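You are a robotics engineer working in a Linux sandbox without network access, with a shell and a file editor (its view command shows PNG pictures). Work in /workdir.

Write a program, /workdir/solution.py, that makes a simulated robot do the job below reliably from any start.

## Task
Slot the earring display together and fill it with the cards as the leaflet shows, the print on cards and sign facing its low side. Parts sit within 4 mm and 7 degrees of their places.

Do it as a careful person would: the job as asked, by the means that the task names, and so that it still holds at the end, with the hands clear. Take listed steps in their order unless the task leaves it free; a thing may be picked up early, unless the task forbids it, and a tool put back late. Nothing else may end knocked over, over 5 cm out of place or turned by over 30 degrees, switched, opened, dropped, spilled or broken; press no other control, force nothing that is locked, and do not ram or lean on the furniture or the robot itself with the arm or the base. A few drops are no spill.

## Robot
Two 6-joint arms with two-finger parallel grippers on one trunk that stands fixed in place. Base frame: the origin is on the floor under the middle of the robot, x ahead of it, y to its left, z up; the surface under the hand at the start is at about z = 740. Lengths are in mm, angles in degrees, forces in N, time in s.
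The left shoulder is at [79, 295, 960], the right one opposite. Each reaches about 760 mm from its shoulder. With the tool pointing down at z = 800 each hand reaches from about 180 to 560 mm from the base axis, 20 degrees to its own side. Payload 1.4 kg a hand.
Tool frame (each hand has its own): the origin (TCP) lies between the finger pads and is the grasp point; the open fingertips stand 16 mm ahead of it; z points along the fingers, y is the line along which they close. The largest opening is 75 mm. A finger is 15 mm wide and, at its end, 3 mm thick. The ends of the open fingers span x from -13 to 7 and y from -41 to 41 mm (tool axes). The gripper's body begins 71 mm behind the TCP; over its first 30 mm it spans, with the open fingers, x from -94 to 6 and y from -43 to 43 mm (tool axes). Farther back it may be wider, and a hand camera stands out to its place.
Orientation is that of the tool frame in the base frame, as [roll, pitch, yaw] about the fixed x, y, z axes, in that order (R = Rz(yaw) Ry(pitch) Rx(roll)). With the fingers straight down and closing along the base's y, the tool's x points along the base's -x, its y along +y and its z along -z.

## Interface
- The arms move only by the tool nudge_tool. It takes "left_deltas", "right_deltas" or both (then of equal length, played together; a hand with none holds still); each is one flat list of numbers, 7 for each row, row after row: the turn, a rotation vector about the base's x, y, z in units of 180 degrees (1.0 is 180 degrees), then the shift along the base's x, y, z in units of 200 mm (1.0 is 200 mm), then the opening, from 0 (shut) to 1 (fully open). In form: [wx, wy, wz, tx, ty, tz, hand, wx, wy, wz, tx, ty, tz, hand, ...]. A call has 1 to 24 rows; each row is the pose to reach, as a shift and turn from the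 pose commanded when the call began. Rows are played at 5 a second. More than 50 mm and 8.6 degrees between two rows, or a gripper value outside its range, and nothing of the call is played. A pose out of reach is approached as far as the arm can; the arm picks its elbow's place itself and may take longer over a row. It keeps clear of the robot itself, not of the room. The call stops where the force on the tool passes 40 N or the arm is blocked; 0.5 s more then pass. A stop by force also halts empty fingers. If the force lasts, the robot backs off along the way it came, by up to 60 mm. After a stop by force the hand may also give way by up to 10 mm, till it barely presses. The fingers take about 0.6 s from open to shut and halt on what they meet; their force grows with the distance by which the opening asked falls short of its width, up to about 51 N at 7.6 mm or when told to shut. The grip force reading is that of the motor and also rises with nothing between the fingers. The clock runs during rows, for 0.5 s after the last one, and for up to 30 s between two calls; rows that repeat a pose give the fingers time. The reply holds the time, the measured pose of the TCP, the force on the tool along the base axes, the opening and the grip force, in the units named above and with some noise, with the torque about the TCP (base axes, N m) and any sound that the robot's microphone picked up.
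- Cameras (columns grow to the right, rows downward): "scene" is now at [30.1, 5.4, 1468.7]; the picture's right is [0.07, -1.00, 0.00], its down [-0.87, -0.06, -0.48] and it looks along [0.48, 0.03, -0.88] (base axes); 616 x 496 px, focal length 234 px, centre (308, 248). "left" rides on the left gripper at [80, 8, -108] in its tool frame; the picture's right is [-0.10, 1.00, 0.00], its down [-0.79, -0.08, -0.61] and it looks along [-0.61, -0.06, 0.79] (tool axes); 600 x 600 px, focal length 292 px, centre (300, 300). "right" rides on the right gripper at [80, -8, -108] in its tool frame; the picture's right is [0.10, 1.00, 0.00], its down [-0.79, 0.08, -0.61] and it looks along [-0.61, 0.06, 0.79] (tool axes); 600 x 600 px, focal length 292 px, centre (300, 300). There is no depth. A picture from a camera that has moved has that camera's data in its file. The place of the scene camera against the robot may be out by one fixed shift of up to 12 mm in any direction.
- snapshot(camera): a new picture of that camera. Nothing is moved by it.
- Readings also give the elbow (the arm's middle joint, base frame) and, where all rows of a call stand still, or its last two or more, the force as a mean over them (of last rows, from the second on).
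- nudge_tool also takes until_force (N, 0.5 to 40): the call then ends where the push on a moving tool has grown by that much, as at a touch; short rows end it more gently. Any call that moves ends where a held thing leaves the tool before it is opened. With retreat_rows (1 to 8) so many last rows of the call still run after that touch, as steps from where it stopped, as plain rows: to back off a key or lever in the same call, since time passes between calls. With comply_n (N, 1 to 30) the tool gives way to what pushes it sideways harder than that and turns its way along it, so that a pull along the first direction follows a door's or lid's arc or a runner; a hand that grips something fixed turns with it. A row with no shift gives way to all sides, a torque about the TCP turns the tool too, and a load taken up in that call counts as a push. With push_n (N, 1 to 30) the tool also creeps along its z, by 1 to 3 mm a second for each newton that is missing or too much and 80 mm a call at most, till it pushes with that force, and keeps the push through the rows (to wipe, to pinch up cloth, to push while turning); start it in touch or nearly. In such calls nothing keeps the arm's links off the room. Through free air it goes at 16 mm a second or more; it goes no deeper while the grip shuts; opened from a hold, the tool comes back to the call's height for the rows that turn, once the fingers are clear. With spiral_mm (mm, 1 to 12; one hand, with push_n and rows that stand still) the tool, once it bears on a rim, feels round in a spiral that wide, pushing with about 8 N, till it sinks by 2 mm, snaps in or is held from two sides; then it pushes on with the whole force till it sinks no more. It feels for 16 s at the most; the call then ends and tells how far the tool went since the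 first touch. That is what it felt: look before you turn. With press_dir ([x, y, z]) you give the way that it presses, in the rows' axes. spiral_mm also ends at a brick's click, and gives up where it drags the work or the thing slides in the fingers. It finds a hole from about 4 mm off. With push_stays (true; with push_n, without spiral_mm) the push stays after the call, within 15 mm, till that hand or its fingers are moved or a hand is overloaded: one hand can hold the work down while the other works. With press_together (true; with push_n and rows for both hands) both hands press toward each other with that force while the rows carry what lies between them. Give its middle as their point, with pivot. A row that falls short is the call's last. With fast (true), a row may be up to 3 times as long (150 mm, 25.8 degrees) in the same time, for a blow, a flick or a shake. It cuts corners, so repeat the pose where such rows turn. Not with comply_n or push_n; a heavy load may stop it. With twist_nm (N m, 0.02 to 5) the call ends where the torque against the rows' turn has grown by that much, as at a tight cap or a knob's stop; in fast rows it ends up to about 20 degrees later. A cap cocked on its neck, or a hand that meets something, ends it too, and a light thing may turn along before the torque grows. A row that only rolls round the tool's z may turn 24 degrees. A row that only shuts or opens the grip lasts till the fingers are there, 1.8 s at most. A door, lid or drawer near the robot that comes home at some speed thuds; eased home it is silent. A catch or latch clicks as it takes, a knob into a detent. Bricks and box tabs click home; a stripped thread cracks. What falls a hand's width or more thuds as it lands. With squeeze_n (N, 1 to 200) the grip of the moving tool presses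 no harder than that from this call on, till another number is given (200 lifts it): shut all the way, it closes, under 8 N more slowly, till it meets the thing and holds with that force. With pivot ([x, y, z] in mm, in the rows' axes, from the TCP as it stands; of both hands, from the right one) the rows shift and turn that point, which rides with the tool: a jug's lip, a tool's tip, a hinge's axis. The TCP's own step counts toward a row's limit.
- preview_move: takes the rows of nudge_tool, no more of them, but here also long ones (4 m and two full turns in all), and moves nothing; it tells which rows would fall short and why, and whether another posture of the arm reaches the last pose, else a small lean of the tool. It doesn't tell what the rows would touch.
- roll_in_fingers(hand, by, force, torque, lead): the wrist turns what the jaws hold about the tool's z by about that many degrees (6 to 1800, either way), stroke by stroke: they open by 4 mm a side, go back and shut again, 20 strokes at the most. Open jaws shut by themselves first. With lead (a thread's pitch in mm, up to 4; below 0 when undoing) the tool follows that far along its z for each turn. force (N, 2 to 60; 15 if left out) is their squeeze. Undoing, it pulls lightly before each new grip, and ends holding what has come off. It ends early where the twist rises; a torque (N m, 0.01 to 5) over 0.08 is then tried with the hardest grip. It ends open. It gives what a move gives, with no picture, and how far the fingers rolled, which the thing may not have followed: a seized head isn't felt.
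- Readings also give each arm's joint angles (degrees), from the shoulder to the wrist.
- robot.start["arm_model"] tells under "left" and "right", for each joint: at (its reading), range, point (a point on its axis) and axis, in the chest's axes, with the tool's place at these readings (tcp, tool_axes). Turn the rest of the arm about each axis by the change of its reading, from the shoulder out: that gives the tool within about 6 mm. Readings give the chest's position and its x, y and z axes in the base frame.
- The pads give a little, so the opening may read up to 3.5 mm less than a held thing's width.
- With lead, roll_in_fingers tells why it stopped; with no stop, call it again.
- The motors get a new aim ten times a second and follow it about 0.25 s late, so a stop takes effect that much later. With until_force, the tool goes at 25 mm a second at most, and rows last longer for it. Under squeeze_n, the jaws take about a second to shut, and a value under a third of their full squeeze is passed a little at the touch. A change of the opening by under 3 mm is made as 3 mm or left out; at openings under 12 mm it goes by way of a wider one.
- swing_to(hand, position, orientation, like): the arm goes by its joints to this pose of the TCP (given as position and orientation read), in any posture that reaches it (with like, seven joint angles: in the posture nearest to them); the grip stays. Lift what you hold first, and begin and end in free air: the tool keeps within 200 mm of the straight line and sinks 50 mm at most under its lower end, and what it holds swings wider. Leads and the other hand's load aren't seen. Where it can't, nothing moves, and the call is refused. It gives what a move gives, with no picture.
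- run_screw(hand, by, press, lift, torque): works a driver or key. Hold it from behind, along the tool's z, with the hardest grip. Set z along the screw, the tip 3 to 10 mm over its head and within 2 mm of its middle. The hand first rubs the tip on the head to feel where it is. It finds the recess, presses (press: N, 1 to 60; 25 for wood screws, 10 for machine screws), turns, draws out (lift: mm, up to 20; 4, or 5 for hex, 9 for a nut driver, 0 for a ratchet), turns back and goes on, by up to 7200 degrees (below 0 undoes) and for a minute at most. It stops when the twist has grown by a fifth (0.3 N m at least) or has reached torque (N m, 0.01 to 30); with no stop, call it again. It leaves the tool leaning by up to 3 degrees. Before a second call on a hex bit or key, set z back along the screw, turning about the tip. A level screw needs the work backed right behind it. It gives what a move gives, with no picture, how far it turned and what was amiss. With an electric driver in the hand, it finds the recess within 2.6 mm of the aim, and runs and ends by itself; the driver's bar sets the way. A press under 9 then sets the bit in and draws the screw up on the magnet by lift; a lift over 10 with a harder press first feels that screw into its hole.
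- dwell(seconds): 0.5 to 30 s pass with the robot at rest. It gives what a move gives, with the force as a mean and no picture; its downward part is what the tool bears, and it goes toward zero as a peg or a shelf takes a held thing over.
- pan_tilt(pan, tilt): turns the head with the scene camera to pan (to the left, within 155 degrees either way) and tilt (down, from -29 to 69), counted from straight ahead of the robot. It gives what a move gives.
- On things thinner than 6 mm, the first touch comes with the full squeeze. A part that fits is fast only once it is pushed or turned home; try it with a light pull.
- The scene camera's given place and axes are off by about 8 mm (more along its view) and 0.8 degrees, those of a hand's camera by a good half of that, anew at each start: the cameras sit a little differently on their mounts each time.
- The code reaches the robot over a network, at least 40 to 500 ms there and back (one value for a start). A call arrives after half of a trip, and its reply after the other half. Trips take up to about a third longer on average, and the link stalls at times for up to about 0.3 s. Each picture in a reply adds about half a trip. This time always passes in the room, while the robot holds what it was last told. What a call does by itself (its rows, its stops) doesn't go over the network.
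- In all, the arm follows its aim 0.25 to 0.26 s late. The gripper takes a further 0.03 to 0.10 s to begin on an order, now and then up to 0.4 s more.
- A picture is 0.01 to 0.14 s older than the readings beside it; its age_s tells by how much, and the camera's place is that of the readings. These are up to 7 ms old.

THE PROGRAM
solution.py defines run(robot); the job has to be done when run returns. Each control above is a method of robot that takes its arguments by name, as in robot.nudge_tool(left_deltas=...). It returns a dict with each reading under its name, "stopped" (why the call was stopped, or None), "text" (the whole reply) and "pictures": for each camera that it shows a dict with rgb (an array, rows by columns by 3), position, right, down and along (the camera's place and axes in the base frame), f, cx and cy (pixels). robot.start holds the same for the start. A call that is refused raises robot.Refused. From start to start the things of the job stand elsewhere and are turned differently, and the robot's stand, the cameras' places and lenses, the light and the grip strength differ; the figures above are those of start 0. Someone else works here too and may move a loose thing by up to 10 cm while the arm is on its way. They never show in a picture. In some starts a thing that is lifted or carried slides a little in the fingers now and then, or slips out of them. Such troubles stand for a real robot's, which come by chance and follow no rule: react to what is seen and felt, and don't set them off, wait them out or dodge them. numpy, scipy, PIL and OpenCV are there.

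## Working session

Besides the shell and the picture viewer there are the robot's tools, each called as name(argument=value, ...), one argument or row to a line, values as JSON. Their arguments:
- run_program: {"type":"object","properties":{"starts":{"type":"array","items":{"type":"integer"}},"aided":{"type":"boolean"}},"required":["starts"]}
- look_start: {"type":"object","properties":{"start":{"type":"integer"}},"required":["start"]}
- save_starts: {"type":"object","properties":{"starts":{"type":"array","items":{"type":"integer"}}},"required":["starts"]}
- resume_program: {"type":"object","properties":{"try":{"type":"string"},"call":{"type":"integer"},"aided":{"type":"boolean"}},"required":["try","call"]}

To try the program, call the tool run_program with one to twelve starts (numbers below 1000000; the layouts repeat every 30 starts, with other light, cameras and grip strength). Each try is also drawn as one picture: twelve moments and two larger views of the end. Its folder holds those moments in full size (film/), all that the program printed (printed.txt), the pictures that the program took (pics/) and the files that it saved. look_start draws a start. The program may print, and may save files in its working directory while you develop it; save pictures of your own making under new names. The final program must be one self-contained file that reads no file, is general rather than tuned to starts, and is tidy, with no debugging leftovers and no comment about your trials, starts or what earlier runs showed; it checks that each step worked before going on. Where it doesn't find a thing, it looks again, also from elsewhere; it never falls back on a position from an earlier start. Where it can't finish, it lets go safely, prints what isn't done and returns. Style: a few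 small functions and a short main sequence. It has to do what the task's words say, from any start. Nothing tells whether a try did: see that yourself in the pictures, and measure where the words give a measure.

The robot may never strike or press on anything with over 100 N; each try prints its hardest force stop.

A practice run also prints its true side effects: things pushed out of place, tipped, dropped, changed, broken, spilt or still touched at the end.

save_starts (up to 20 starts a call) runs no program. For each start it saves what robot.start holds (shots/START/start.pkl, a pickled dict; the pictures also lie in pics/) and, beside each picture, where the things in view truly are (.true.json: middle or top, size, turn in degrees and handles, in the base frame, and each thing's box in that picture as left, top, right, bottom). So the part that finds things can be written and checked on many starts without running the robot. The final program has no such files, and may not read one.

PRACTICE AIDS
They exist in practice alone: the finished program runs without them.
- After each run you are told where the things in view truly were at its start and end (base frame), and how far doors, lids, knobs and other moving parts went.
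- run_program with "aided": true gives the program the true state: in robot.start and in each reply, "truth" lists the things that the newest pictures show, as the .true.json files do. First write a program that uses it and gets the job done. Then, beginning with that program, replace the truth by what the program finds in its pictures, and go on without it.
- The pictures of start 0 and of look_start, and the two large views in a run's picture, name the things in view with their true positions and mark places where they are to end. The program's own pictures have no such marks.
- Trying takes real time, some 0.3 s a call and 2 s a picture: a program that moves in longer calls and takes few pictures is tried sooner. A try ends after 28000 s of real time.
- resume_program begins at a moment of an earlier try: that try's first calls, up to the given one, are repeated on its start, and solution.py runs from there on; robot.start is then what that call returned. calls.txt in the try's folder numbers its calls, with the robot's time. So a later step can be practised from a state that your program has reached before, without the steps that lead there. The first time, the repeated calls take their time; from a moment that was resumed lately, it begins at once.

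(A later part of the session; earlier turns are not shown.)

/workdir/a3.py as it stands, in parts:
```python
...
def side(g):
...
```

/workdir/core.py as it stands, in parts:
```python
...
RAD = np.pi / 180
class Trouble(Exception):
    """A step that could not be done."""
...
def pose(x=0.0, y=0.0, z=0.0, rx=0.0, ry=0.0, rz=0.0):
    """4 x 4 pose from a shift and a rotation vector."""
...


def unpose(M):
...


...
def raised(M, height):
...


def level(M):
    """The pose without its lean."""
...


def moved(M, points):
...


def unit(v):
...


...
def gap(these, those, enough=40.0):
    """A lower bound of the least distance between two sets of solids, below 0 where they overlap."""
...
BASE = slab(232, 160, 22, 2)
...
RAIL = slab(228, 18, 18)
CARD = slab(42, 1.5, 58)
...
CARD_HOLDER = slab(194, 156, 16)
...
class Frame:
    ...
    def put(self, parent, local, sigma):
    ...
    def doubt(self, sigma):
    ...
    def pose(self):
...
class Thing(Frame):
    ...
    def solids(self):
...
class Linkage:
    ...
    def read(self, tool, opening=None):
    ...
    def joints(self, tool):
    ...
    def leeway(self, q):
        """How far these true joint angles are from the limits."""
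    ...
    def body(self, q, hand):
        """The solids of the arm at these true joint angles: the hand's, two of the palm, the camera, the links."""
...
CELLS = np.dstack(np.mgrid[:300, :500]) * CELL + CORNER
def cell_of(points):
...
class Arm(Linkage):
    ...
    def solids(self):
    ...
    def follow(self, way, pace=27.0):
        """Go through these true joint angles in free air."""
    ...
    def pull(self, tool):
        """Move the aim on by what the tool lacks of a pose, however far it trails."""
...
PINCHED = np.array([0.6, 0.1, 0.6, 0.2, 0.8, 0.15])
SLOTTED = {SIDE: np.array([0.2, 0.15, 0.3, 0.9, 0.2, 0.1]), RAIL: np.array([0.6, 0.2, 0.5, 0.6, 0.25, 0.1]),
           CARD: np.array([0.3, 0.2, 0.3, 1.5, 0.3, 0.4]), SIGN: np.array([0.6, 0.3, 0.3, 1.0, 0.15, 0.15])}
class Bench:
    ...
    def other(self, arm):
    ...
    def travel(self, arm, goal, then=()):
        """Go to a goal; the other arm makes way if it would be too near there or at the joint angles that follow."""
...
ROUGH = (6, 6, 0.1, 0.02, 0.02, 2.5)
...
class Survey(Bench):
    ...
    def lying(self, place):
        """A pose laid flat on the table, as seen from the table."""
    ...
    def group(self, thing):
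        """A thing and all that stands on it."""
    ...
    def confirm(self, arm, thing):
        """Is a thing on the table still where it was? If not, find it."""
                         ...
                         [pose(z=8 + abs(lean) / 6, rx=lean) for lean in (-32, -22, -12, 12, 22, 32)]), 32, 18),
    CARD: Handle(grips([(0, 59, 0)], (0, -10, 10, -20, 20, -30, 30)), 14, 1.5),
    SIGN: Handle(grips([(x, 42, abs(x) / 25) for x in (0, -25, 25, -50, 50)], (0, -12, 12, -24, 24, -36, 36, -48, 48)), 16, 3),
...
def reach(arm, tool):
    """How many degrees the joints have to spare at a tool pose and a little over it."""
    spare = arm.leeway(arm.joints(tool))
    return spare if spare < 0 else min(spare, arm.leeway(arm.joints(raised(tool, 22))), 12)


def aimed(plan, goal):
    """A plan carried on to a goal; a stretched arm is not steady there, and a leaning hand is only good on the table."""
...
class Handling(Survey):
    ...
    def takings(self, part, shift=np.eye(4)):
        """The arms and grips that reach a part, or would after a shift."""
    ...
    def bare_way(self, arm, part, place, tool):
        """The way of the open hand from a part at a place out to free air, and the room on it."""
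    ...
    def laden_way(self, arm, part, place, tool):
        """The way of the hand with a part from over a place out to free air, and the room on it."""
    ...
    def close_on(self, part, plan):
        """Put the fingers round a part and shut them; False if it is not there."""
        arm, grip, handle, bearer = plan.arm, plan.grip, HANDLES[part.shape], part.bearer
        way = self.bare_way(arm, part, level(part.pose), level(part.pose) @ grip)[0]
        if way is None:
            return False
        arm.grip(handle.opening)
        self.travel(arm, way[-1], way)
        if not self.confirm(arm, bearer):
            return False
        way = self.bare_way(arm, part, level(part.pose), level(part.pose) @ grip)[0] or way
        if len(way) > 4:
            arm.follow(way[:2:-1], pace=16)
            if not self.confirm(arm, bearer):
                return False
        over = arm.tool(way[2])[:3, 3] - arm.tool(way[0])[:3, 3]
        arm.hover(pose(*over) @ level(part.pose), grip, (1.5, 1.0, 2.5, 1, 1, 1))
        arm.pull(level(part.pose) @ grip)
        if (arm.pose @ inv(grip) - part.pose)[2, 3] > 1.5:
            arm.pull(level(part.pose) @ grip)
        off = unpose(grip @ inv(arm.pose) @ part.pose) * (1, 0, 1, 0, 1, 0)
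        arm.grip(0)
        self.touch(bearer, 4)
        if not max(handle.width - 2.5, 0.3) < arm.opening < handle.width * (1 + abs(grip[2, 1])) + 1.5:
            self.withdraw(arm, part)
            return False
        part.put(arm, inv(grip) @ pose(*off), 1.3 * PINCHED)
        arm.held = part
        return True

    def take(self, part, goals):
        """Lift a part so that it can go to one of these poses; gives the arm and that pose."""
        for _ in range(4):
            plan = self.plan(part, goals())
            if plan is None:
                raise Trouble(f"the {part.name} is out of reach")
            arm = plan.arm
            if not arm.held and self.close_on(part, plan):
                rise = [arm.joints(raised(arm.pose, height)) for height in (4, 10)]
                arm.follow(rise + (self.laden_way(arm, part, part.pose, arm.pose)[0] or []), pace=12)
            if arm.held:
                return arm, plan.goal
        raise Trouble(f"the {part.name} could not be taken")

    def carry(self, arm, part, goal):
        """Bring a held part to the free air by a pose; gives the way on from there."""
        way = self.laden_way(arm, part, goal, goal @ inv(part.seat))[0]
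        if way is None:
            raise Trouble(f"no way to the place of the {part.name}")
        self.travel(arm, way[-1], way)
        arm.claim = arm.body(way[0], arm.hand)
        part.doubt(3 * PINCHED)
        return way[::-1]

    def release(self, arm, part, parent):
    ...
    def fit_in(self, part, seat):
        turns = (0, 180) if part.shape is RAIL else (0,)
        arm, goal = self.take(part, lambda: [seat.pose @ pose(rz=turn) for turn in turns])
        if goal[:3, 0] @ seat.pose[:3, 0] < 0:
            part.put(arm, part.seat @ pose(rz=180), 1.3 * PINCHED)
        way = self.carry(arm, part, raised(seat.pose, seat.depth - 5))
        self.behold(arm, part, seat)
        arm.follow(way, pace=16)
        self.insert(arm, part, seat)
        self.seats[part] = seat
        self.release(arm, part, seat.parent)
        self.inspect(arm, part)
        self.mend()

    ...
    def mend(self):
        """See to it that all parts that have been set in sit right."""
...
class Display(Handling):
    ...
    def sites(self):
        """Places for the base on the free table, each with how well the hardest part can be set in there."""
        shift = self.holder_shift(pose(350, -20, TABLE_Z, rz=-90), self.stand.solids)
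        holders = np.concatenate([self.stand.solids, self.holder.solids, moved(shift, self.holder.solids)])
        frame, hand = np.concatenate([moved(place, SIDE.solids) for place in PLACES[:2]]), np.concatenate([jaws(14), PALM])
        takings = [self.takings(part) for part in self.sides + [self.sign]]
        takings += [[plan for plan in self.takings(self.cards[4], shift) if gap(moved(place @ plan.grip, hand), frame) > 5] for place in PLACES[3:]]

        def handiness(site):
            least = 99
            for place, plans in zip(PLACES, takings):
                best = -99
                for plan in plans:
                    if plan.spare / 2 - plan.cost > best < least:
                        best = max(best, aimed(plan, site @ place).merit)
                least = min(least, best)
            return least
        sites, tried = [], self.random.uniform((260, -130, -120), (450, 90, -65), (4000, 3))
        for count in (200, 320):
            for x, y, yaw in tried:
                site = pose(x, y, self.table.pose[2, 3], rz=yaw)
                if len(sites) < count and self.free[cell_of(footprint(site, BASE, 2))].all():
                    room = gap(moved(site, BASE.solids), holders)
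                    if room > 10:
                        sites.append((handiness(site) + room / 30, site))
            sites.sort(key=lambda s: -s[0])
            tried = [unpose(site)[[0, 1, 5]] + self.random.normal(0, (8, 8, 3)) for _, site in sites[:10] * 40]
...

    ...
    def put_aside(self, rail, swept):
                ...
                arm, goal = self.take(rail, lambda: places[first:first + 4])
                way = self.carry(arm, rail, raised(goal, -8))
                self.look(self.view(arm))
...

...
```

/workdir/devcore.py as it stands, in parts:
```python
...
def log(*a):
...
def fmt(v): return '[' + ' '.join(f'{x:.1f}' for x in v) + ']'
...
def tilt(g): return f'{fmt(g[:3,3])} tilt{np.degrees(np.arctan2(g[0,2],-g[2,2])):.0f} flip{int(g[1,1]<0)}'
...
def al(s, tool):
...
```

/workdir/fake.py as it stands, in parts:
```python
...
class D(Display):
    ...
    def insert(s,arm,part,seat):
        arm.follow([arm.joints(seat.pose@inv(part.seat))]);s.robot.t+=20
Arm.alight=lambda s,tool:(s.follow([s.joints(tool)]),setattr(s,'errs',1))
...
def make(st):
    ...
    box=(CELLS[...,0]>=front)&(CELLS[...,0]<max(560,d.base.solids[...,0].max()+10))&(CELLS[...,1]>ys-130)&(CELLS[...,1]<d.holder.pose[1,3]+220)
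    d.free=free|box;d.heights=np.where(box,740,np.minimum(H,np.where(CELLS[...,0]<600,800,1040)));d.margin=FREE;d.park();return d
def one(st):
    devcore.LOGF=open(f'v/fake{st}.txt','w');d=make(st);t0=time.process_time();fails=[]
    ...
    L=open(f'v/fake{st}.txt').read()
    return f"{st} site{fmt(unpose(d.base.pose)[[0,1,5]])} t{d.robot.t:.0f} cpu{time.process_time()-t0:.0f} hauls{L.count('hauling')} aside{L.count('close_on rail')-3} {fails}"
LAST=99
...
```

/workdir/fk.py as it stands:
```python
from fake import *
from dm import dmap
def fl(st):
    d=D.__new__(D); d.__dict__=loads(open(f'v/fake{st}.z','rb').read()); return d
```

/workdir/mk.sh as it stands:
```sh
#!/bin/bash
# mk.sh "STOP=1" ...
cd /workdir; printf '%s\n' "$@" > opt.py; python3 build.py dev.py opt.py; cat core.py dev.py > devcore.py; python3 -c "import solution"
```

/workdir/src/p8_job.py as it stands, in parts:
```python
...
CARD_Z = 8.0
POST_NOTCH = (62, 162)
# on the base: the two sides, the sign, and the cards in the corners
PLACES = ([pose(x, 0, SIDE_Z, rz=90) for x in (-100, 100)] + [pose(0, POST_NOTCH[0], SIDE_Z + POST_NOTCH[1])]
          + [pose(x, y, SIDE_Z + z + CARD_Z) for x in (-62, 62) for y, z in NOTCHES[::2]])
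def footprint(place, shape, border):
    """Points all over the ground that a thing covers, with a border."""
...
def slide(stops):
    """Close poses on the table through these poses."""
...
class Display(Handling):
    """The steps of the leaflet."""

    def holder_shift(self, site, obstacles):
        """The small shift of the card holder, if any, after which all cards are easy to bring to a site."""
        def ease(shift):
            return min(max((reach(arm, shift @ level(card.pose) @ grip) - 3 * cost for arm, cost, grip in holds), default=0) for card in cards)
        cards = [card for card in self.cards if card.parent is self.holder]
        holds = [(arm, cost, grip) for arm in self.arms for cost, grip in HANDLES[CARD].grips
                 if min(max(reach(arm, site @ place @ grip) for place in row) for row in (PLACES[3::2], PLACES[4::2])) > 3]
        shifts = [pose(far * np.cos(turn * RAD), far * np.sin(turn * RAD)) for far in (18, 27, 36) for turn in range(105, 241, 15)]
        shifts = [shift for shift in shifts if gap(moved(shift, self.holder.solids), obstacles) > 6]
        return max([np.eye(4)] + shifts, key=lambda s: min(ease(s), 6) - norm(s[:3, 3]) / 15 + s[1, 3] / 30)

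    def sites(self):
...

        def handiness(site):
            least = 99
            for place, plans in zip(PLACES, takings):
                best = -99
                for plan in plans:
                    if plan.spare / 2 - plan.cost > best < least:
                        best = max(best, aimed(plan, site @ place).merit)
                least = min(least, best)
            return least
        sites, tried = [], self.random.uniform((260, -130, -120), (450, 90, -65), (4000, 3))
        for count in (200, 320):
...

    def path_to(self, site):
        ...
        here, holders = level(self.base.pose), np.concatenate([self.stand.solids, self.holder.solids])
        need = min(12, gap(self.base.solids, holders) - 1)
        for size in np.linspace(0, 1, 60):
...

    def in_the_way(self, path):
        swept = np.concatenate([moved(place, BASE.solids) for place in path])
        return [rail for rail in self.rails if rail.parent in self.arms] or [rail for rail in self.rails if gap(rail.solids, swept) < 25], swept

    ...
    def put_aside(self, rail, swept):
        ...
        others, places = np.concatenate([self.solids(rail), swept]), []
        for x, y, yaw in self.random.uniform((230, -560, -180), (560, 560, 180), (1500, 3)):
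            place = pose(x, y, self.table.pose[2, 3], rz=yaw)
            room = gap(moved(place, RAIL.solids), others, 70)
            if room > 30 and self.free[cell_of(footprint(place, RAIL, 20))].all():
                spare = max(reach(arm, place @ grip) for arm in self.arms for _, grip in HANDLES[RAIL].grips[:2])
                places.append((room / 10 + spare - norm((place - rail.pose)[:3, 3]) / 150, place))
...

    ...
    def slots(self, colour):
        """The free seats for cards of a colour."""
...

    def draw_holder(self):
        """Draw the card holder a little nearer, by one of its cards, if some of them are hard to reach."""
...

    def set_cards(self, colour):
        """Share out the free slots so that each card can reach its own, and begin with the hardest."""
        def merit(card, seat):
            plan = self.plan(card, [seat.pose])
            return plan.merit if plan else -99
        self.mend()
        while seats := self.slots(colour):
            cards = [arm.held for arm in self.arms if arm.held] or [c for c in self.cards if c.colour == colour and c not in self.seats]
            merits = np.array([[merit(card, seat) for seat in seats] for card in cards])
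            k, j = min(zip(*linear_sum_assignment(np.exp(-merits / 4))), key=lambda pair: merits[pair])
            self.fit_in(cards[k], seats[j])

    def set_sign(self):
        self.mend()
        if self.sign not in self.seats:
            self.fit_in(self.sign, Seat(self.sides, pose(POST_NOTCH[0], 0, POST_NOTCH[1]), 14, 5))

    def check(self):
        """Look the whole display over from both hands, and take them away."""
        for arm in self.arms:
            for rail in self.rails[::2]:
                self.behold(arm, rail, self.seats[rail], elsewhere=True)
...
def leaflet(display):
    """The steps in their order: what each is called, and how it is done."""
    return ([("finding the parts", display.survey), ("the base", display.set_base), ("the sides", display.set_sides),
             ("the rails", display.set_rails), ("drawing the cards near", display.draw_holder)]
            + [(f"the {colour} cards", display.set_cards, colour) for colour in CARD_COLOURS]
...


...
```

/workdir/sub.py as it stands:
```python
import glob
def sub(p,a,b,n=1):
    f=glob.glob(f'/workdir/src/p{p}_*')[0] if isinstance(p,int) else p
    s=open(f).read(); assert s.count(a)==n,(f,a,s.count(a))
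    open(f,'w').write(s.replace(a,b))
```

View /workdir/v/a.png

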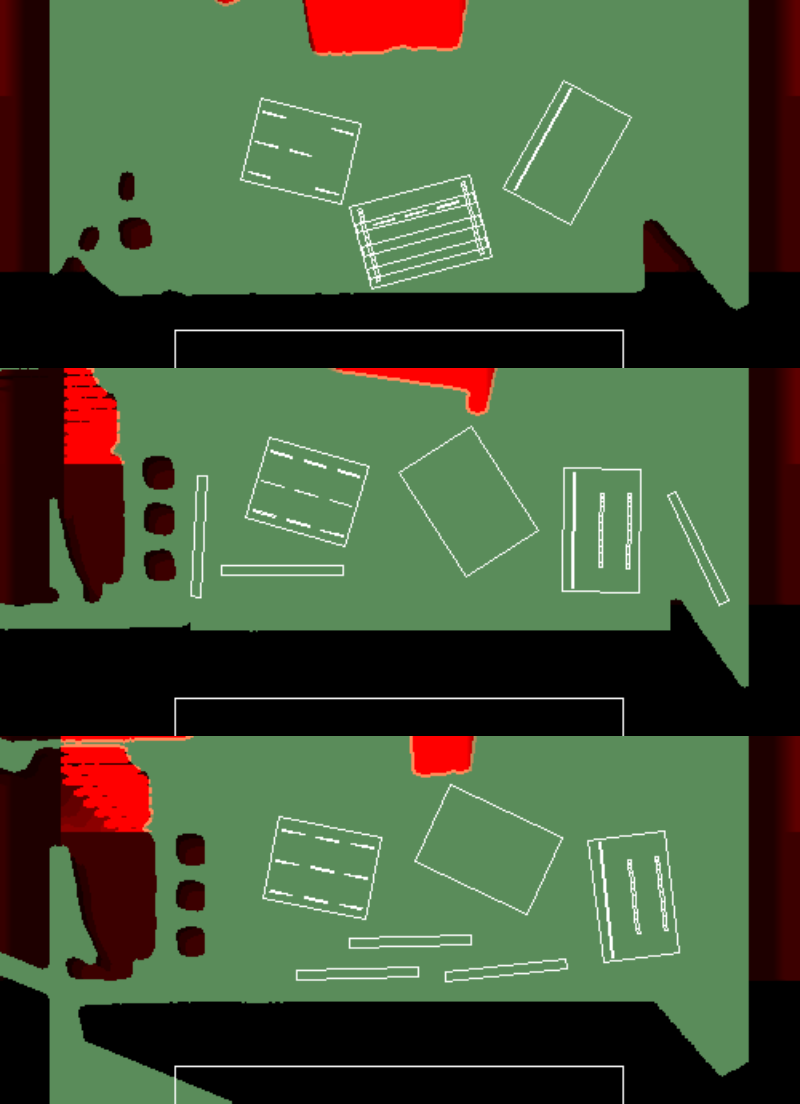

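```bash
cd /workdir && python3 - <<'E'
from sub import sub
s=open('src/p8_job.py').read()
a=s.index('        def handiness(site):');b=s.index('        sites, tried = [], ')
s=s[:a]+'''        def handiness(site):
            merits = []
            for place, plans in zip(PLACES, takings):
                merits.append(-99)
                for plan in plans:
                    if plan.spare / 2 - plan.cost > merits[-1]:
                        merits[-1] = max(merits[-1], aimed(plan, site @ place).merit)
            post = min(norm(moved(site, np.array([-100, 62, 0])) - (shift @ card.pose)[:3, 3]) for card in self.cards)
            return 1.2 * min(merits[:5] + [(post - 85) / 8]) + np.clip(min(merits[5:]), 0, 3)
'''+s[b:]
a=s.index('    def set_cards(');b=s.index('    def set_sign(')
s=s[:a]+'''    def set_cards(self, colour):
        """Share out the free slots among the cards, and begin with the hardest.

        Where a card cannot be brought to a free slot, one that is in already moves on to make room for it.
        """
        def merit(card, seat):
            plan = self.plan(card, [seat.pose])
            return plan.merit if plan else -99
        self.mend()
        while seats := self.slots(colour):
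            cards = [arm.held for arm in self.arms if arm.held] or [c for c in self.cards if c.colour == colour and c not in self.seats]
            merits = np.array([[merit(card, seat) for seat in seats] for card in cards])
            pairs = sorted(zip(*linear_sum_assignment(np.exp(-merits / 4))), key=lambda pair: merits[pair])
            moves = [(cards[k], seats[j]) for k, j in pairs if merits[k, j] > HARD]
            card, seat = cards[pairs[0][0]], seats[pairs[0][1]]
            if len(moves) < len(pairs):
                moves[:0] = [(other, seat) for other in self.seats if other.colour == colour and card.parent not in self.arms
                             and min(merit(card, self.seats[other]), merit(other, seat)) > max(merits[pairs[0]], HARD - 4)]
            self.fit_in(*(moves + [(card, seat)])[0])

'''+s[b:]
open('src/p8_job.py','w').write(s)
sub(8,"POST_NOTCH = (62, 162)\n","POST_NOTCH = (62, 162)\nHARD = 4.0\n")
sub(8,"need = min(12, gap(self.base.solids, holders) - 1)","need = min(13, gap(self.base.solids, holders), gap(moved(site, BASE.solids), holders)) - 1")
sub(8,"self.random.uniform((260, -130, -120), (450, 90, -65), (4000, 3))","self.random.uniform((260, -170, -120), (460, 90, -60), (4000, 3))")
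sub(8,"""        for x, y, yaw in self.random.uniform((230, -560, -180), (560, 560, 180), (1500, 3)):
            place = pose(x, y, self.table.pose[2, 3], rz=yaw)
            room = gap(moved(place, RAIL.solids), others, 70)
            if room > 30 and self.free[cell_of(footprint(place, RAIL, 20))].all():
""","""        for x, y, yaw in self.random.uniform((230, -560, -180), (600, 560, 180), (8000, 3)):
            place = pose(x, y, self.table.pose[2, 3], rz=yaw - 10 * np.sin(4 * yaw * RAD))
            room = gap(moved(place, RAIL.solids), others, 45) if self.free[cell_of(footprint(place, RAIL, 14))].all() else 0
            if room > 26:
""")
sub(8,"if gap(rail.solids, swept) < 25], swept","if gap(rail.solids, swept) < 18], swept")
sub(7,"""        if goal[:3, 0] @ seat.pose[:3, 0] < 0:""","""        if goal[:3, 0] @ seat.pose[:3, 0] < 0:""")
sub(7,"""        part.put(arm, inv(grip) @ pose(*off), 1.3 * PINCHED)
""","""        part.put(arm, inv(grip) @ pose(*off), 1.3 * PINCHED)
""")
sub(7,"""                rise = [arm.joints(raised(arm.pose, height)) for height in (4, 10)]
""","""                self.seats.pop(part, None)
                rise = [arm.joints(raised(arm.pose, height)) for height in (4, 10)]
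""")
sub(7,"(0, -10, 10, -20, 20, -30, 30)), 14, 1.5)","(0, -10, 10, -20, 20, -30, 30, -38, 38)), 14, 1.5)")
sub('fake.py',"    d.free=free|box;","    free[CELLS[...,1]<ys-130]=False;d.free=free|box;")
sub('fake.py',"aside{L.count('close_on rail')-3} ","aside{L.count('close_on rail')-3} cards{L.count('card True')} minJ3 {minj(L)} ")
sub('fake.py',"def one(st):","""def minj(L):
    return sorted(int(l.split()[1]) for l in L.split('\\n') if l.startswith('J3'))[:4]
def one(st):""")
sub('fake.py',"        arm.follow([arm.joints(seat.pose@inv(part.seat))]);","        log('J3',int(arm.joints(seat.pose@inv(part.seat))[2]),part.name);arm.follow([arm.joints(seat.pose@inv(part.seat))]);")
E
./mk.sh "STOP=99" && OMP_NUM_THREADS=1 python3 fake.py 0 19 4 6 16 24
```

```text
0 site[358.8 -76.5 -115.0] t1221 cpu94 hauls1 aside2 cards10 minJ3 [53, 55, 55, 61] []
19 site[405.5 -102.2 -90.5] t870 cpu50 hauls1 aside1 cards7 minJ3 [55, 62, 64, 67] ['the red cards: the red card is out of reach', 'the yellow cards: the yellow card is out of reach', 'the green cards: the green card is out of reach']
4 site[450.0 -162.1 -116.0] t1013 cpu54 hauls1 aside0 cards8 minJ3 [65, 72, 79, 82] ['the yellow cards: the yellow card is out of reach']
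6 site[398.3 -164.8 -91.2] t1316 cpu61 hauls1 aside3 cards11 minJ3 [47, 50, 56, 56] []
16 site[403.6 -66.4 -90.1] t500 cpu45 hauls1 aside1 cards3 minJ3 [45, 65, 81, 87] ['the red cards: no way to the place of the red card']
24 site[372.0 29.6 -91.5] t1162 cpu72 hauls1 aside2 cards10 minJ3 [62, 66, 67, 69] []
```

```bash
cd /workdir && cat >> fk.py <<'E'
def why(d,col):
  for c in d.cards:
    if c.colour!=col or c in d.seats: continue
    P=[d.plan(c,[s.pose]) for s in d.slots(col)]
    print(c.name,fmt(c.pose[:3,3]),[p and round(float(p.merit),1) for p in P])
    if not any(P):
      for p in d.takings(c): print('   ',p.arm.name[0],tilt(p.grip)[15:],round(p.spare),round(d.bare_way(p.arm,c,level(c.pose),level(c.pose)@p.grip)[1]),round(d.laden_way(p.arm,c,level(c.pose),level(c.pose)@p.grip)[1]),[(round(reach(p.arm,s.pose@p.grip)),round(d.bare_way(p.arm,c,s.pose,s.pose@p.grip)[1])) for s in d.slots(c.colour)])
E
python3 - <<'E'
from fk import *
for st,col in ((19,'red'),(4,'yellow')):
    d=fl(st);print(st,fmt(unpose(d.holder.pose)),[round(float(s.place[0,3])) for s in d.slots(col)]);why(d,col)
E
grep -A5 drawing v/fake19.txt | cut -c1-100; tail -12 v/fake16.txt | cut -c1-120
```

```text
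19 [510.2 172.5 740.0 0.0 0.0 -106.0] [62]
red card [562.6 157.5 746.0] [None]
4 [478.3 94.5 740.0 0.0 0.0 -117.0] [-62, 0]
yellow card [556.9 128.5 746.0] [None, None]
    l tilt-10 flip0 2 0 3 [(-94, -99), (-123, -99)]
    l tilt-20 flip0 3 -99 3 [(-112, -99), (-145, -99)]
    l tilt-30 flip0 2 -99 2 [(-130, -99), (-166, -99)]
    l tilt-30 flip1 2 -99 2 [(-105, -99), (-135, -99)]
    l tilt-38 flip1 2 0 3 [(-122, -99), (-156, -99)]
yellow card [505.2 154.8 746.0] [None, None]
    l tilt0 flip0 12 6 14 [(-77, -99), (-102, -99)]
    l tilt-0 flip1 12 6 14 [(-51, -99), (-68, -99)]
    l tilt-10 flip0 12 6 14 [(-94, -99), (-123, -99)]
    l tilt-10 flip1 12 6 14 [(-67, -99), (-89, -99)]
    l tilt10 flip0 12 6 14 [(-61, -99), (-82, -99)]
    l tilt10 flip1 12 6 14 [(-37, -99), (-50, -99)]
    l tilt-20 flip0 12 6 14 [(-112, -99), (-145, -99)]
    l tilt-20 flip1 12 6 14 [(-85, -99), (-111, -99)]
    l tilt20 flip0 12 6 14 [(-47, -99), (-62, -99)]
    l tilt20 flip1 12 6 10 [(-25, -99), (-32, -99)]
    l tilt-30 flip0 12 6 14 [(-130, -99), (-166, -99)]
    l tilt-30 flip1 12 6 14 [(-105, -99), (-135, -99)]
    l tilt30 flip0 11 6 9 [(-33, -99), (-43, -99)]
    l tilt30 flip1 5 2 6 [(-19, -99), (-23, -99)]
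    l tilt-38 flip0 12 6 12 [(-146, -99), (-184, -99)]
    l tilt-38 flip1 12 6 14 [(-122, -99), (-156, -99)]
    l tilt38 flip0 5 4 5 [(-25, -99), (-31, -99)]
STEP drawing the cards near
 172 t418 plan red card left [0.0 0.0 59.0] tilt0 flip0 lean0
 175 t428 go left n3 q[-20, 43, 78, 59, 0, 86]
 179 t430 hover left n1 [-0.0 0.0 0.0 0.0 0.0 0.0]
 181 t433 close_on red card True w1.5 off[0.0 0.0 -0.0 0.0 0.0 0.0]
 182 t434 pull left [0.0 0.0 0.0 0.0 0.0 0.0] F[0.0 0.0 0.0]
 181 t432 plan red card left [0.0 0.0 59.0] tilt38 flip0 lean0
 184 t443 go left n2 q[-11, 50, 67, 72, -37, 106]
 188 t445 hover left n1 [-0.0 -0.0 0.0 0.0 0.0 0.0]
 190 t448 close_on red card True w1.5 off[0.0 0.0 0.0 0.0 0.0 0.0]
 193 t458 go left n4 q[-43, 54, 38, 59, -27, 40]
J3 45 red card
  STATE side h0.0 x-0.0 r0.0; side h0.0 x0.0 r0.0; rail h-0.0 x0.0 r0.0; rail h0.0 x0.0 r0.0; rail h0.0 x-0.0 r0.0; red 
 202 t486 plan red card left [0.0 0.0 59.0] tilt10 flip0 lean0
 204 t492 go left n2 q[-15, 65, 36, 81, -10, 100]
 208 t495 hover left n1 [-0.0 0.0 -0.0 0.0 0.0 0.0]
 210 t498 close_on red card True w1.5 off[0.0 0.0 0.0 0.0 0.0 0.0]
  TROUBLE no way to the place of the red card
```

```bash
cd /workdir && python3 - <<'E'
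from sub import sub
sub(8,"""        takings += [[plan for plan in self.takings(self.cards[4], shift) if gap(moved(place @ plan.grip, hand), frame) > 5] for place in PLACES[3:]]
""","""        arm = min(self.arms, key=lambda a: norm((a.shoulder - self.holder.pose)[:2, 3]))
        plans = [plan for plan in self.takings(self.cards[4], shift) if plan.arm is arm]
        takings += [[plan for plan in plans if gap(moved(place @ plan.grip, hand), frame) > 5] for place in PLACES[3:]]
""")
sub(8,"""                moves[:0] = [(other, seat) for other in self.seats if other.colour == colour and card.parent not in self.arms
                             and min(merit(card, self.seats[other]), merit(other, seat)) > max(merits[pairs[0]], HARD - 4)]
""","""                moves[:0] = [(other, seat) for other in self.seats if other.colour == colour and card.parent not in self.arms
                             and any(aimed(plan, other.pose).merit + 6 > max(merits[pairs[0]], 0) + 1 for plan in self.takings(card))
                             and merit(other, seat) > HARD]
""")
sub(7,"""        way = self.laden_way(arm, part, goal, goal @ inv(part.seat))[0]
        if way is None:
            raise Trouble(f"no way to the place of the {part.name}")
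        self.travel(arm, way[-1], way)
        arm.claim = arm.body(way[0], arm.hand)
        part.doubt(3 * PINCHED)
        return way[::-1]
""","""        tool = goal @ inv(part.seat)
        way = self.laden_way(arm, part, goal, tool)[0] or [arm.joints(raised(tool, rise)) for rise in (20, 26)]
        if arm.leeway(way[1]) < -2:
            raise Trouble(f"the place of the {part.name} is out of reach")
        self.travel(arm, way[-1], way)
        arm.claim = arm.body(way[0], arm.hand)
        part.doubt(3 * PINCHED)
        return way[:0:-1]
""")
sub(7,"way = self.carry(arm, part, raised(seat.pose, seat.depth - 5))","way = self.carry(arm, part, seat.pose)")
sub(8,"way = self.carry(arm, rail, raised(goal, -8))","way = self.carry(arm, rail, goal)")
sub(7,"arm.joints(raised(tool, 22))","arm.joints(raised(tool, 28))")
E
./mk.sh "STOP=99" && OMP_NUM_THREADS=1 python3 fake.py 0 19 4 6 16 28
```

```text
0 site[363.6 -60.9 -117.5] t1130 cpu95 hauls1 aside2 cards10 minJ3 [55, 56, 58, 59] []
19 site[414.2 -93.9 -93.2] t931 cpu51 hauls1 aside1 cards7 minJ3 [50, 63, 66, 66] ['the red cards: the red card is out of reach', 'the yellow cards: the yellow card is out of reach', 'the green cards: the green card is out of reach']
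4 site[354.1 -127.8 -86.5] t1233 cpu59 hauls1 aside1 cards10 minJ3 [54, 62, 64, 70] []
6 site[397.8 -142.2 -94.9] t1286 cpu58 hauls1 aside3 cards10 minJ3 [58, 58, 70, 71] ['the yellow cards: the yellow card is out of reach']
16 site[388.4 -80.3 -86.4] t1245 cpu68 hauls1 aside2 cards11 minJ3 [45, 50, 52, 53] []
28 site[362.6 9.5 -93.1] t1169 cpu66 hauls1 aside2 cards10 minJ3 [64, 67, 71, 72] []
```

```bash
cd /workdir && python3 - <<'E'
from fk import *
for st,col in ((19,'red'),(6,'yellow')):
    d=fl(st);print(st,fmt(unpose(d.holder.pose)),[round(float(s.place[0,3])) for s in d.slots(col)])
    s=d.slots(col)[0]
    for c in d.cards:
        if c.colour==col:
            P=d.plan(c,[s.pose]);print(c in d.seats,fmt(c.pose[:3,3]),P and P.merit,[(p.arm.name[0]+tilt(p.grip)[15:].replace(' ',''),round(aimed(p,s.pose).merit),round(d.bare_way(p.arm,c,level(c.pose),level(c.pose)@p.grip)[1]),round(d.bare_way(p.arm,c,s.pose,s.pose@p.grip)[1]),round(d.laden_way(p.arm,c,level(c.pose),level(c.pose)@p.grip)[1])) for p in d.takings(c) if aimed(p,s.pose).merit>-99])
            if c not in d.seats: print('  ',[round(max([aimed(p,o.pose).merit for p in d.takings(c)]),1) for o in d.seats if o.colour==col])
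E
```

```text
19 [510.2 172.5 740.0 0.0 0.0 -106.0] [62]
False [562.6 157.5 746.0] None []Traceback (most recent call last):
  File "<stdin>", line 8, in <module>
ValueError: max() iterable argument is empty
```

```bash
cd /workdir && python3 - <<'E'
from sub import sub
s=open('src/p8_job.py').read()
a=s.index('    def draw_holder(');b=s.index('    def set_sign(')
s=s[:a]+'''    def draw_holder(self, shift):
        """Slide the card holder by one of its cards."""
        holder, before = self.holder, self.holder.pose
        cards = sorted(self.group(holder)[1:], key=lambda card: norm(card.local[:2, 3] - (0, -20)))
        card, plan = next(((c, plan) for c in cards if (plan := self.plan(c, [shift @ level(c.pose)]))), (None, None))
        if plan is None or not self.close_on(card, plan):
            raise Trouble("the card holder could not be taken hold of")
        slot, place = pose(*(inv(before) @ card.pose)[:2, 3], 6), shift @ holder.pose
        try:
            for step in slide([holder.pose, place]) + [place] * 3:
                if step is not place or norm((card.pose - place @ slot)[:2, 3]) > 4:
                    plan.arm.pull(step @ slot @ inv(card.seat))
        finally:
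            holder.put(self.table, self.lying(card.pose @ inv(slot)), ROUGH)
            self.drawn += (holder.pose - before)[:2, 3]
            self.release(plan.arm, card, holder)
            card.put(holder, slot, SLOTTED[CARD])
        self.confirm(plan.arm, holder)

    def next_card(self, colour):
        """Share out the free slots among the cards, and give the farthest card with its slot.

        Where a card cannot be brought to a free slot, one that is in already moves on to make room for it.
        """
        def merit(card, seat):
            plan = self.plan(card, [seat.pose])
            return plan.merit if plan else -99
        seats = self.slots(colour)
        cards = [arm.held for arm in self.arms if arm.held] or [c for c in self.cards if c.colour == colour and c not in self.seats]
        merits = np.array([[merit(card, seat) for seat in seats] for card in cards])
        pairs = sorted(zip(*linear_sum_assignment(np.exp(-merits / 4))), key=lambda pair: merits[pair])
        card, seat, worst = cards[pairs[0][0]], seats[pairs[0][1]], merits[pairs[0]]
        for other in self.seats:
            if (worst < HARD and other.colour == colour and card.parent not in self.arms and merit(other, seat) > HARD
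                    and any(aimed(plan, other.pose).merit + 5 > max(worst, 0) for plan in self.takings(card))):
                return other, seat
        if worst < HARD < merits.max():
            return next((cards[k], seats[j]) for k, j in np.argwhere(merits > HARD)[np.argsort(-self.remoteness(cards, merits))])
        return max(((cards[k], seats[j]) for k, j in pairs), key=lambda move: move[0].local[1, 3])

    def set_cards(self, colour):
        """Draw the holder near if need be, and slide it back before its last card is taken."""
        self.mend()
        while self.slots(colour):
            waiting = len(self.group(self.holder)) - 1
            if waiting > 1 and not any(arm.held for arm in self.arms):
                shift = self.holder_shift(self.base.pose, self.solids(*self.group(self.holder)))
                if shift[:2, 3].any():
                    self.draw_holder(shift)
            elif waiting == 1 and norm(self.drawn) > 38 and not any(arm.held for arm in self.arms):
                self.draw_holder(pose(*unit(self.drawn) * 22 - self.drawn))
            self.fit_in(*self.next_card(colour))

'''+s[b:]
s=s.replace('''        if worst < HARD < merits.max():
            return next((cards[k], seats[j]) for k, j in np.argwhere(merits > HARD)[np.argsort(-self.remoteness(cards, merits))])
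        return max(((cards[k], seats[j]) for k, j in pairs), key=lambda move: move[0].local[1, 3])
''','''        k, j = max(np.argwhere(merits > HARD) if worst < HARD < merits.max() else pairs,
                   key=lambda pair: cards[pair[0]].local[1, 3] + merits[tuple(pair)] / 10)
        return cards[k], seats[j]
''')
open('src/p8_job.py','w').write(s)
sub(8,'''    """The steps of the leaflet."""

''','''    """The steps of the leaflet."""

    def __init__(self, robot):
        super().__init__(robot)
        self.drawn = np.zeros(2)

''')
sub(8,''', ("drawing the cards near", display.draw_holder)]''',''']''')
sub(8,'''"""The small shift of the card holder, if any,''','''"""The shift of the card holder, if any,''')
sub(8,"for far in (18, 27, 36) for turn in range(105, 241, 15)]","for far in (22, 33, 55, 75) for turn in range(90, 241, 15)]")
sub(8,"if gap(moved(shift, self.holder.solids), obstacles) > 6]","if gap(moved(shift, self.holder.solids), obstacles) > 8\n                  and self.free[cell_of(footprint(shift @ self.holder.pose, CARD_HOLDER, 15))].all()]")
sub(8,"key=lambda s: min(ease(s), 6) - norm(s[:3, 3]) / 15 + s[1, 3] / 30)","key=lambda s: min(ease(s), 7) - np.sqrt(norm(s[:3, 3])) / 2 + s[1, 3] / 50)")
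sub('fake.py',"minJ3 {minj(L)} ","drawn{fmt(d.drawn)} minJ3 {minj(L)} ")
E
./mk.sh "STOP=99" && OMP_NUM_THREADS=1 python3 fake.py 0 19 4 6 16 28
```

```text
0 site[365.6 -62.8 -106.9] t1215 cpu102 hauls1 aside2 cards10 drawn[-23.3 23.3] minJ3 [54, 56, 58, 64] []
19 site[414.2 -93.9 -93.2] t1183 cpu58 hauls1 aside1 cards12 drawn[-21.7 -3.7] minJ3 [63, 63, 66, 66] []
4 site[371.5 -115.1 -94.7] t1191 cpu71 hauls1 aside1 cards11 drawn[-21.3 5.7] minJ3 [52, 64, 65, 68] []
6 site[387.6 -112.8 -96.1] t1272 cpu78 hauls1 aside3 cards11 drawn[-21.3 5.7] minJ3 [52, 63, 64, 64] []
16 site[371.7 -69.3 -82.6] t1163 cpu76 hauls1 aside2 cards11 drawn[-21.3 -5.7] minJ3 [53, 53, 63, 63] []
28 site[366.2 13.8 -91.2] t1202 cpu73 hauls1 aside2 cards11 drawn[-19.1 11.0] minJ3 [65, 67, 71, 71] []
```

run_program(
  starts=[3,8,13,19,25,28],
)

```text
start 3: the program ran to its end; ended at 1793 s after 858 calls; force stops 0; side effects: none; picture: runs/023_start3/film.png
truly, at the start (base frame, mm): display base middle [488.0, 23.0, 751.0], turned 149.0 degrees; stepped side middle [354.0, -226.0, 834.0], turned -99.0 degrees; stepped side middle [346.0, -277.0, 834.0], turned -99.0 degrees; slotted rail middle [249.0, 292.0, 749.0], turned -84.0 degrees; slotted rail middle [250.0, 38.0, 749.0], turned -79.0 degrees; slotted rail middle [317.0, 236.0, 749.0], turned -89.0 degrees; green earring card middle [444.0, 298.0, 775.0], turned -78.0 degrees; green earring card middle [374.0, 351.0, 775.0], turned -78.0 degrees; green earring card middle [515.0, 246.0, 775.0], turned -78.0 degrees; yellow earring card middle [401.0, 222.0, 775.0], turned -78.0 degrees; yellow earring card middle [488.0, 375.0, 775.0], turned -78.0 degrees; yellow earring card middle [431.0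, 363.0, 775.0], turned -78.0 degrees; red earring card middle [501.0, 310.0, 775.0], turned -78.0 degrees; red earring card middle [458.0, 234.0, 775.0], turned -78.0 degrees; red earring card middle [388.0, 287.0, 775.0], turned -78.0 degrees; blue sign middle [362.0, -175.0, 768.0], turned 171.0 degrees
truly, at the end (base frame, mm): display base middle [364.0, -22.0, 751.0], turned 82.0 degrees; stepped side middle [378.0, 74.0, 836.0], turned -98.0 degrees; stepped side middle [349.0, -123.0, 836.0], turned -98.0 degrees; slotted rail middle [312.0, -15.0, 781.0], turned -98.0 degrees; slotted rail middle [399.0, -30.0, 841.0], turned -98.0 degrees; slotted rail middle [356.0, -22.0, 811.0], turned 82.0 degrees; green earring card middle [310.0, -14.0, 809.0], turned -98.0 degrees; green earring card middle [300.0, -75.0, 809.0], turned -98.0 degrees; green earring card middle [319.0, 47.0, 809.0], turned -98.0 degrees; yellow earring card middle [343.0, -82.0, 839.0], turned -98.0 degrees; yellow earring card middle [353.0, -22.0, 839.0], turned -98.0 degrees; yellow earring card middle [362.0, 39.0, 839.0], turned -98.0 degrees; red earring card middle [408.0, 32.0, 869.0], turned -98.0 degrees; red earring card middle [395.0, -29.0, 869.0], turned -98.0 degrees; red earring card middle [386.0, -90.0, 869.0], turned -98.0 degrees; blue sign middle [425.0, -36.0, 932.0], turned -98.0 degrees
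done 9 t 1792 real 2264

start 8: the program ran to its end; ended at 1578 s after 884 calls; force stops 0; side effects: none; picture: runs/023_start8/film.png
truly, at the start (base frame, mm): display base middle [504.0, -42.0, 751.0], turned 95.0 degrees; stepped side middle [480.0, -314.0, 834.0], turned -89.0 degrees; stepped side middle [481.0, -366.0, 834.0], turned -89.0 degrees; slotted rail middle [243.0, 145.0, 749.0], turned -104.0 degrees; slotted rail middle [223.0, -166.0, 749.0], turned -92.0 degrees; slotted rail middle [325.0, -112.0, 749.0], turned -70.0 degrees; green earring card middle [411.0, 213.0, 775.0], turned -104.0 degrees; green earring card middle [370.0, 291.0, 775.0], turned -104.0 degrees; green earring card middle [451.0, 135.0, 775.0], turned -104.0 degrees; yellow earring card middle [339.0, 163.0, 775.0], turned -104.0 degrees; yellow earring card middle [483.0, 263.0, 775.0], turned -104.0 degrees; yellow earring card middle [427.0, 277.0, 775.0], turned -104.0 degrees; red earring card middle [467.0, 199.0, 775.0], turned -104.0 degrees; red earring card middle [395.0, 149.0, 775.0], turned -104.0 degrees; red earring card middle [354.0, 227.0, 775.0], turned -104.0 degrees; blue sign middle [479.0, -262.0, 768.0], turned -179.0 degrees
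truly, at the end (base frame, mm): display base middle [420.0, -70.0, 751.0], turned 85.0 degrees; stepped side middle [428.0, 26.0, 836.0], turned -95.0 degrees; stepped side middle [412.0, -171.0, 836.0], turned -95.0 degrees; slotted rail middle [369.0, -66.0, 781.0], turned -95.0 degrees; slotted rail middle [412.0, -71.0, 811.0], turned -95.0 degrees; slotted rail middle [456.0, -76.0, 841.0], turned -95.0 degrees; green earring card middle [363.0, -128.0, 809.0], turned -95.0 degrees; green earring card middle [371.0, -4.0, 809.0], turned -94.0 degrees; green earring card middle [368.0, -66.0, 809.0], turned -95.0 degrees; yellow earring card middle [404.0, -133.0, 839.0], turned -95.0 degrees; yellow earring card middle [413.0, -8.0, 839.0], turned -95.0 degrees; yellow earring card middle [408.0, -70.0, 839.0], turned -95.0 degrees; red earring card middle [456.0, -76.0, 869.0], turned -95.0 degrees; red earring card middle [449.0, -138.0, 869.0], turned -95.0 degrees; red earring card middle [457.0, -14.0, 869.0], turned -95.0 degrees; blue sign middle [482.0, -81.0, 932.0], turned -95.0 degrees
done 9 t 1578 real 1900

start 13: the program ran to its end; ended at 982 s after 426 calls; force stops 0; side effects: none; picture: runs/023_start13/film.png
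truly, at the start (base frame, mm): display base middle [397.0, -9.0, 751.0], turned -22.0 degrees; stepped side middle [403.0, -247.0, 834.0], turned -81.0 degrees; stepped side middle [412.0, -298.0, 834.0], turned -81.0 degrees; slotted rail middle [396.0, 425.0, 749.0], turned -174.0 degrees; slotted rail middle [171.0, -57.0, 749.0], turned -89.0 degrees; slotted rail middle [232.0, 271.0, 749.0], turned 94.0 degrees; green earring card middle [368.0, 235.0, 775.0], turned -88.0 degrees; green earring card middle [307.0, 298.0, 775.0], turned -88.0 degrees; green earring card middle [428.0, 171.0, 775.0], turned -88.0 degrees; yellow earring card middle [312.0, 167.0, 775.0], turned -88.0 degrees; yellow earring card middle [423.0, 303.0, 775.0], turned -88.0 degrees; yellow earring card middle [365.0, 301.0, 775.0], turned -88.0 degrees; red earring card middle [426.0, 237.0, 775.0], turned -88.0 degrees; red earring card middle [370.0, 169.0, 775.0], turned -88.0 degrees; red earring card middle [310.0, 232.0, 775.0], turned -88.0 degrees; blue sign middle [395.0, -195.0, 768.0], turned -171.0 degrees
truly, at the end (base frame, mm): display base middle [390.0, -32.0, 751.0], turned -84.0 degrees; stepped side middle [380.0, 66.0, 836.0], turned -84.0 degrees; stepped side middle [401.0, -130.0, 836.0], turned -84.0 degrees; slotted rail middle [382.0, -33.0, 811.0], turned 96.0 degrees; slotted rail middle [171.0, -57.0, 749.0], turned -89.0 degrees; slotted rail middle [426.0, -28.0, 841.0], turned -84.0 degrees; green earring card middle [368.0, 235.0, 775.0], turned -88.0 degrees; green earring card middle [307.0, 298.0, 775.0], turned -88.0 degrees; green earring card middle [428.0, 171.0, 775.0], turned -88.0 degrees; yellow earring card middle [312.0,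 167.0, 775.0], turned -88.0 degrees; yellow earring card middle [423.0, 303.0, 775.0], turned -88.0 degrees; yellow earring card middle [365.0, 301.0, 775.0], turned -88.0 degrees; red earring card middle [426.0, 237.0, 775.0], turned -88.0 degrees; red earring card middle [370.0, 169.0, 775.0], turned -88.0 degrees; red earring card middle [310.0, 232.0, 775.0], turned -88.0 degrees; blue sign middle [395.0, -195.0, 768.0], turned -171.0 degrees
FAILED in 3 the rails Stopped('the right arm fell short')

start 19: the program ran to its end; ended at 1581 s after 782 calls; force stops 0; side effects: none; picture: runs/023_start19/film.png
truly, at the start (base frame, mm): display base middle [527.0, -130.0, 751.0], turned -147.0 degrees; stepped side middle [474.0, -379.0, 834.0], turned -91.0 degrees; stepped side middle [473.0, -431.0, 834.0], turned -91.0 degrees; slotted rail middle [315.0, 166.0, 749.0], turned 97.0 degrees; slotted rail middle [341.0, -155.0, 749.0], turned -85.0 degrees; slotted rail middle [400.0, 219.0, 749.0], turned 90.0 degrees; green earring card middle [543.0, 173.0, 775.0], turned -106.0 degrees; green earring card middle [505.0, 253.0, 775.0], turned -106.0 degrees; green earring card middle [581.0, 94.0, 775.0], turned -106.0 degrees; yellow earring card middle [469.0, 126.0, 775.0], turned -106.0 degrees; yellow earring card middle [616.0, 221.0, 775.0], turned -106.0 degrees; yellow earring card middle [561.0, 237.0, 775.0], turned -106.0 degrees; red earring card middle [599.0, 158.0, 775.0], turned -106.0 degrees; red earring card middle [525.0, 110.0, 775.0], turned -106.0 degrees; red earring card middle [487.0, 189.0, 775.0], turned -106.0 degrees; blue sign middle [475.0, -327.0, 768.0], turned 179.0 degrees
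truly, at the end (base frame, mm): display base middle [389.0, -91.0, 751.0], turned -91.0 degrees; stepped side middle [391.0, 8.0, 836.0], turned -91.0 degrees; stepped side middle [387.0, -190.0, 836.0], turned -91.0 degrees; slotted rail middle [337.0, -90.0, 781.0], turned 89.0 degrees; slotted rail middle [425.0, -92.0, 841.0], turned -91.0 degrees; slotted rail middle [381.0, -91.0, 811.0], turned -91.0 degrees; green earring card middle [333.0, -152.0, 809.0], turned -91.0 degrees; green earring card middle [336.0, -27.0, 809.0], turned -91.0 degrees; green earring card middle [335.0, -89.0, 809.0], turned -91.0 degrees; yellow earring card middle [375.0, -153.0, 839.0], turned -91.0 degrees; yellow earring card middle [380.0, -28.0, 839.0], turned -91.0 degrees; yellow earring card middle [377.0, -90.0, 839.0], turned -91.0 degrees; red earring card middle [422.0, -30.0, 869.0], turned -91.0 degrees; red earring card middle [425.0, -91.0, 869.0], turned -91.0 degrees; red earring card middle [419.0, -154.0, 869.0], turned -91.0 degrees; blue sign middle [451.0, -91.0, 932.0], turned -91.0 degrees
done 9 t 1580 real 1820

start 25: the program ran to its end; ended at 1859 s after 931 calls; force stops 0; side effects: none; picture: runs/023_start25/film.png
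truly, at the start (base frame, mm): display base middle [477.0, -23.0, 751.0], turned -39.0 degrees; stepped side middle [452.0, -281.0, 834.0], turned -96.0 degrees; stepped side middle [447.0, -332.0, 834.0], turned -96.0 degrees; slotted rail middle [258.0, 240.0, 749.0], turned -90.0 degrees; slotted rail middle [243.0, -28.0, 749.0], turned 100.0 degrees; slotted rail middle [308.0, 101.0, 749.0], turned -90.0 degrees; green earring card middle [507.0, 279.0, 775.0], turned -87.0 degrees; green earring card middle [446.0, 342.0, 775.0], turned -87.0 degrees; green earring card middle [568.0, 215.0, 775.0], turned -87.0 degrees; yellow earring card middle [452.0, 210.0, 775.0], turned -87.0 degrees; yellow earring card middle [562.0, 347.0, 775.0], turned -87.0 degrees; yellow earring card middle [504.0, 344.0, 775.0], turned -87.0 degrees; red earring card middle [565.0, 281.0, 775.0], turned -87.0 degrees; red earring card middle [510.0, 213.0, 775.0], turned -87.0 degrees; red earring card middle [449.0, 276.0, 775.0], turned -87.0 degrees; blue sign middle [457.0, -229.0, 768.0], turned 174.0 degrees
truly, at the end (base frame, mm): display base middle [444.0, -25.0, 751.0], turned -101.0 degrees; stepped side middle [462.0, 71.0, 836.0], turned -101.0 degrees; stepped side middle [425.0, -123.0, 836.0], turned -101.0 degrees; slotted rail middle [392.0, -16.0, 781.0], turned -101.0 degrees; slotted rail middle [436.0, -24.0, 811.0], turned 79.0 degrees; slotted rail middle [479.0, -33.0, 841.0], turned -101.0 degrees; green earring card middle [402.0, 45.0, 809.0], turned -101.0 degrees; green earring card middle [390.0, -15.0, 809.0], turned -101.0 degrees; green earring card middle [377.0, -75.0, 809.0], turned -101.0 degrees; yellow earring card middle [422.0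, -84.0, 839.0], turned -101.0 degrees; yellow earring card middle [443.0, 38.0, 840.0], turned -101.0 degrees; yellow earring card middle [433.0, -23.0, 839.0], turned -101.0 degrees; red earring card middle [463.0, -93.0, 869.0], turned -101.0 degrees; red earring card middle [487.0, 29.0, 869.0], turned -101.0 degrees; red earring card middle [475.0, -31.0, 869.0], turned -101.0 degrees; blue sign middle [504.0, -39.0, 932.0], turned -100.0 degrees
done 9 t 1858 real 2117

start 28: the program ran to its end; ended at 2496 s after 1198 calls; force stops 0; side effects: none; picture: runs/023_start28/film.png
truly, at the start (base frame, mm): display base middle [475.0, 14.0, 751.0], turned -96.0 degrees; stepped side middle [489.0, -213.0, 834.0], turned -89.0 degrees; stepped side middle [490.0, -265.0, 834.0], turned -89.0 degrees; slotted rail middle [342.0, 126.0, 749.0], turned -90.0 degrees; slotted rail middle [289.0, 26.0, 749.0], turned -91.0 degrees; slotted rail middle [285.0, 338.0, 749.0], turned 85.0 degrees; green earring card middle [566.0, 296.0, 775.0], turned -73.0 degrees; green earring card middle [491.0, 342.0, 775.0], turned -73.0 degrees; green earring card middle [641.0, 250.0, 775.0], turned -73.0 degrees; yellow earring card middle [530.0, 216.0, 775.0], turned -73.0 degrees; yellow earring card middle [602.0, 376.0, 775.0], turned -73.0 degrees; yellow earring card middle [547.0, 359.0, 775.0], turned -73.0 degrees; red earring card middle [622.0, 313.0, 775.0], turned -73.0 degrees; red earring card middle [586.0, 233.0, 775.0], turned -73.0 degrees; red earring card middle [511.0, 279.0, 775.0], turned -73.0 degrees; blue sign middle [488.0, -161.0, 768.0], turned -179.0 degrees
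truly, at the end (base frame, mm): display base middle [373.0, 3.0, 751.0], turned -97.0 degrees; stepped side middle [384.0, 101.0, 836.0], turned -97.0 degrees; stepped side middle [361.0, -97.0, 836.0], turned -97.0 degrees; slotted rail middle [408.0, -2.0, 841.0], turned -97.0 degrees; slotted rail middle [365.0, 3.0, 811.0], turned 83.0 degrees; slotted rail middle [321.0, 9.0, 781.0], turned -97.0 degrees; green earring card middle [326.0, 71.0, 809.0], turned -96.0 degrees; green earring card middle [319.0, 9.0, 809.0], turned -97.0 degrees; green earring card middle [314.0, -52.0, 809.0], turned -97.0 degrees; yellow earring card middle [361.0, 4.0, 839.0], turned -97.0 degrees; yellow earring card middle [354.0, -57.0, 839.0], turned -97.0 degrees; yellow earring card middle [368.0, 65.0, 839.0], turned -97.0 degrees; red earring card middle [399.0, -63.0, 869.0], turned -97.0 degrees; red earring card middle [412.0, 60.0, 869.0], turned -97.0 degrees; red earring card middle [404.0, -1.0, 869.0], turned -97.0 degrees; blue sign middle [434.0, -5.0, 932.0], turned -97.0 degrees
done 9 t 2496 real 2866
```

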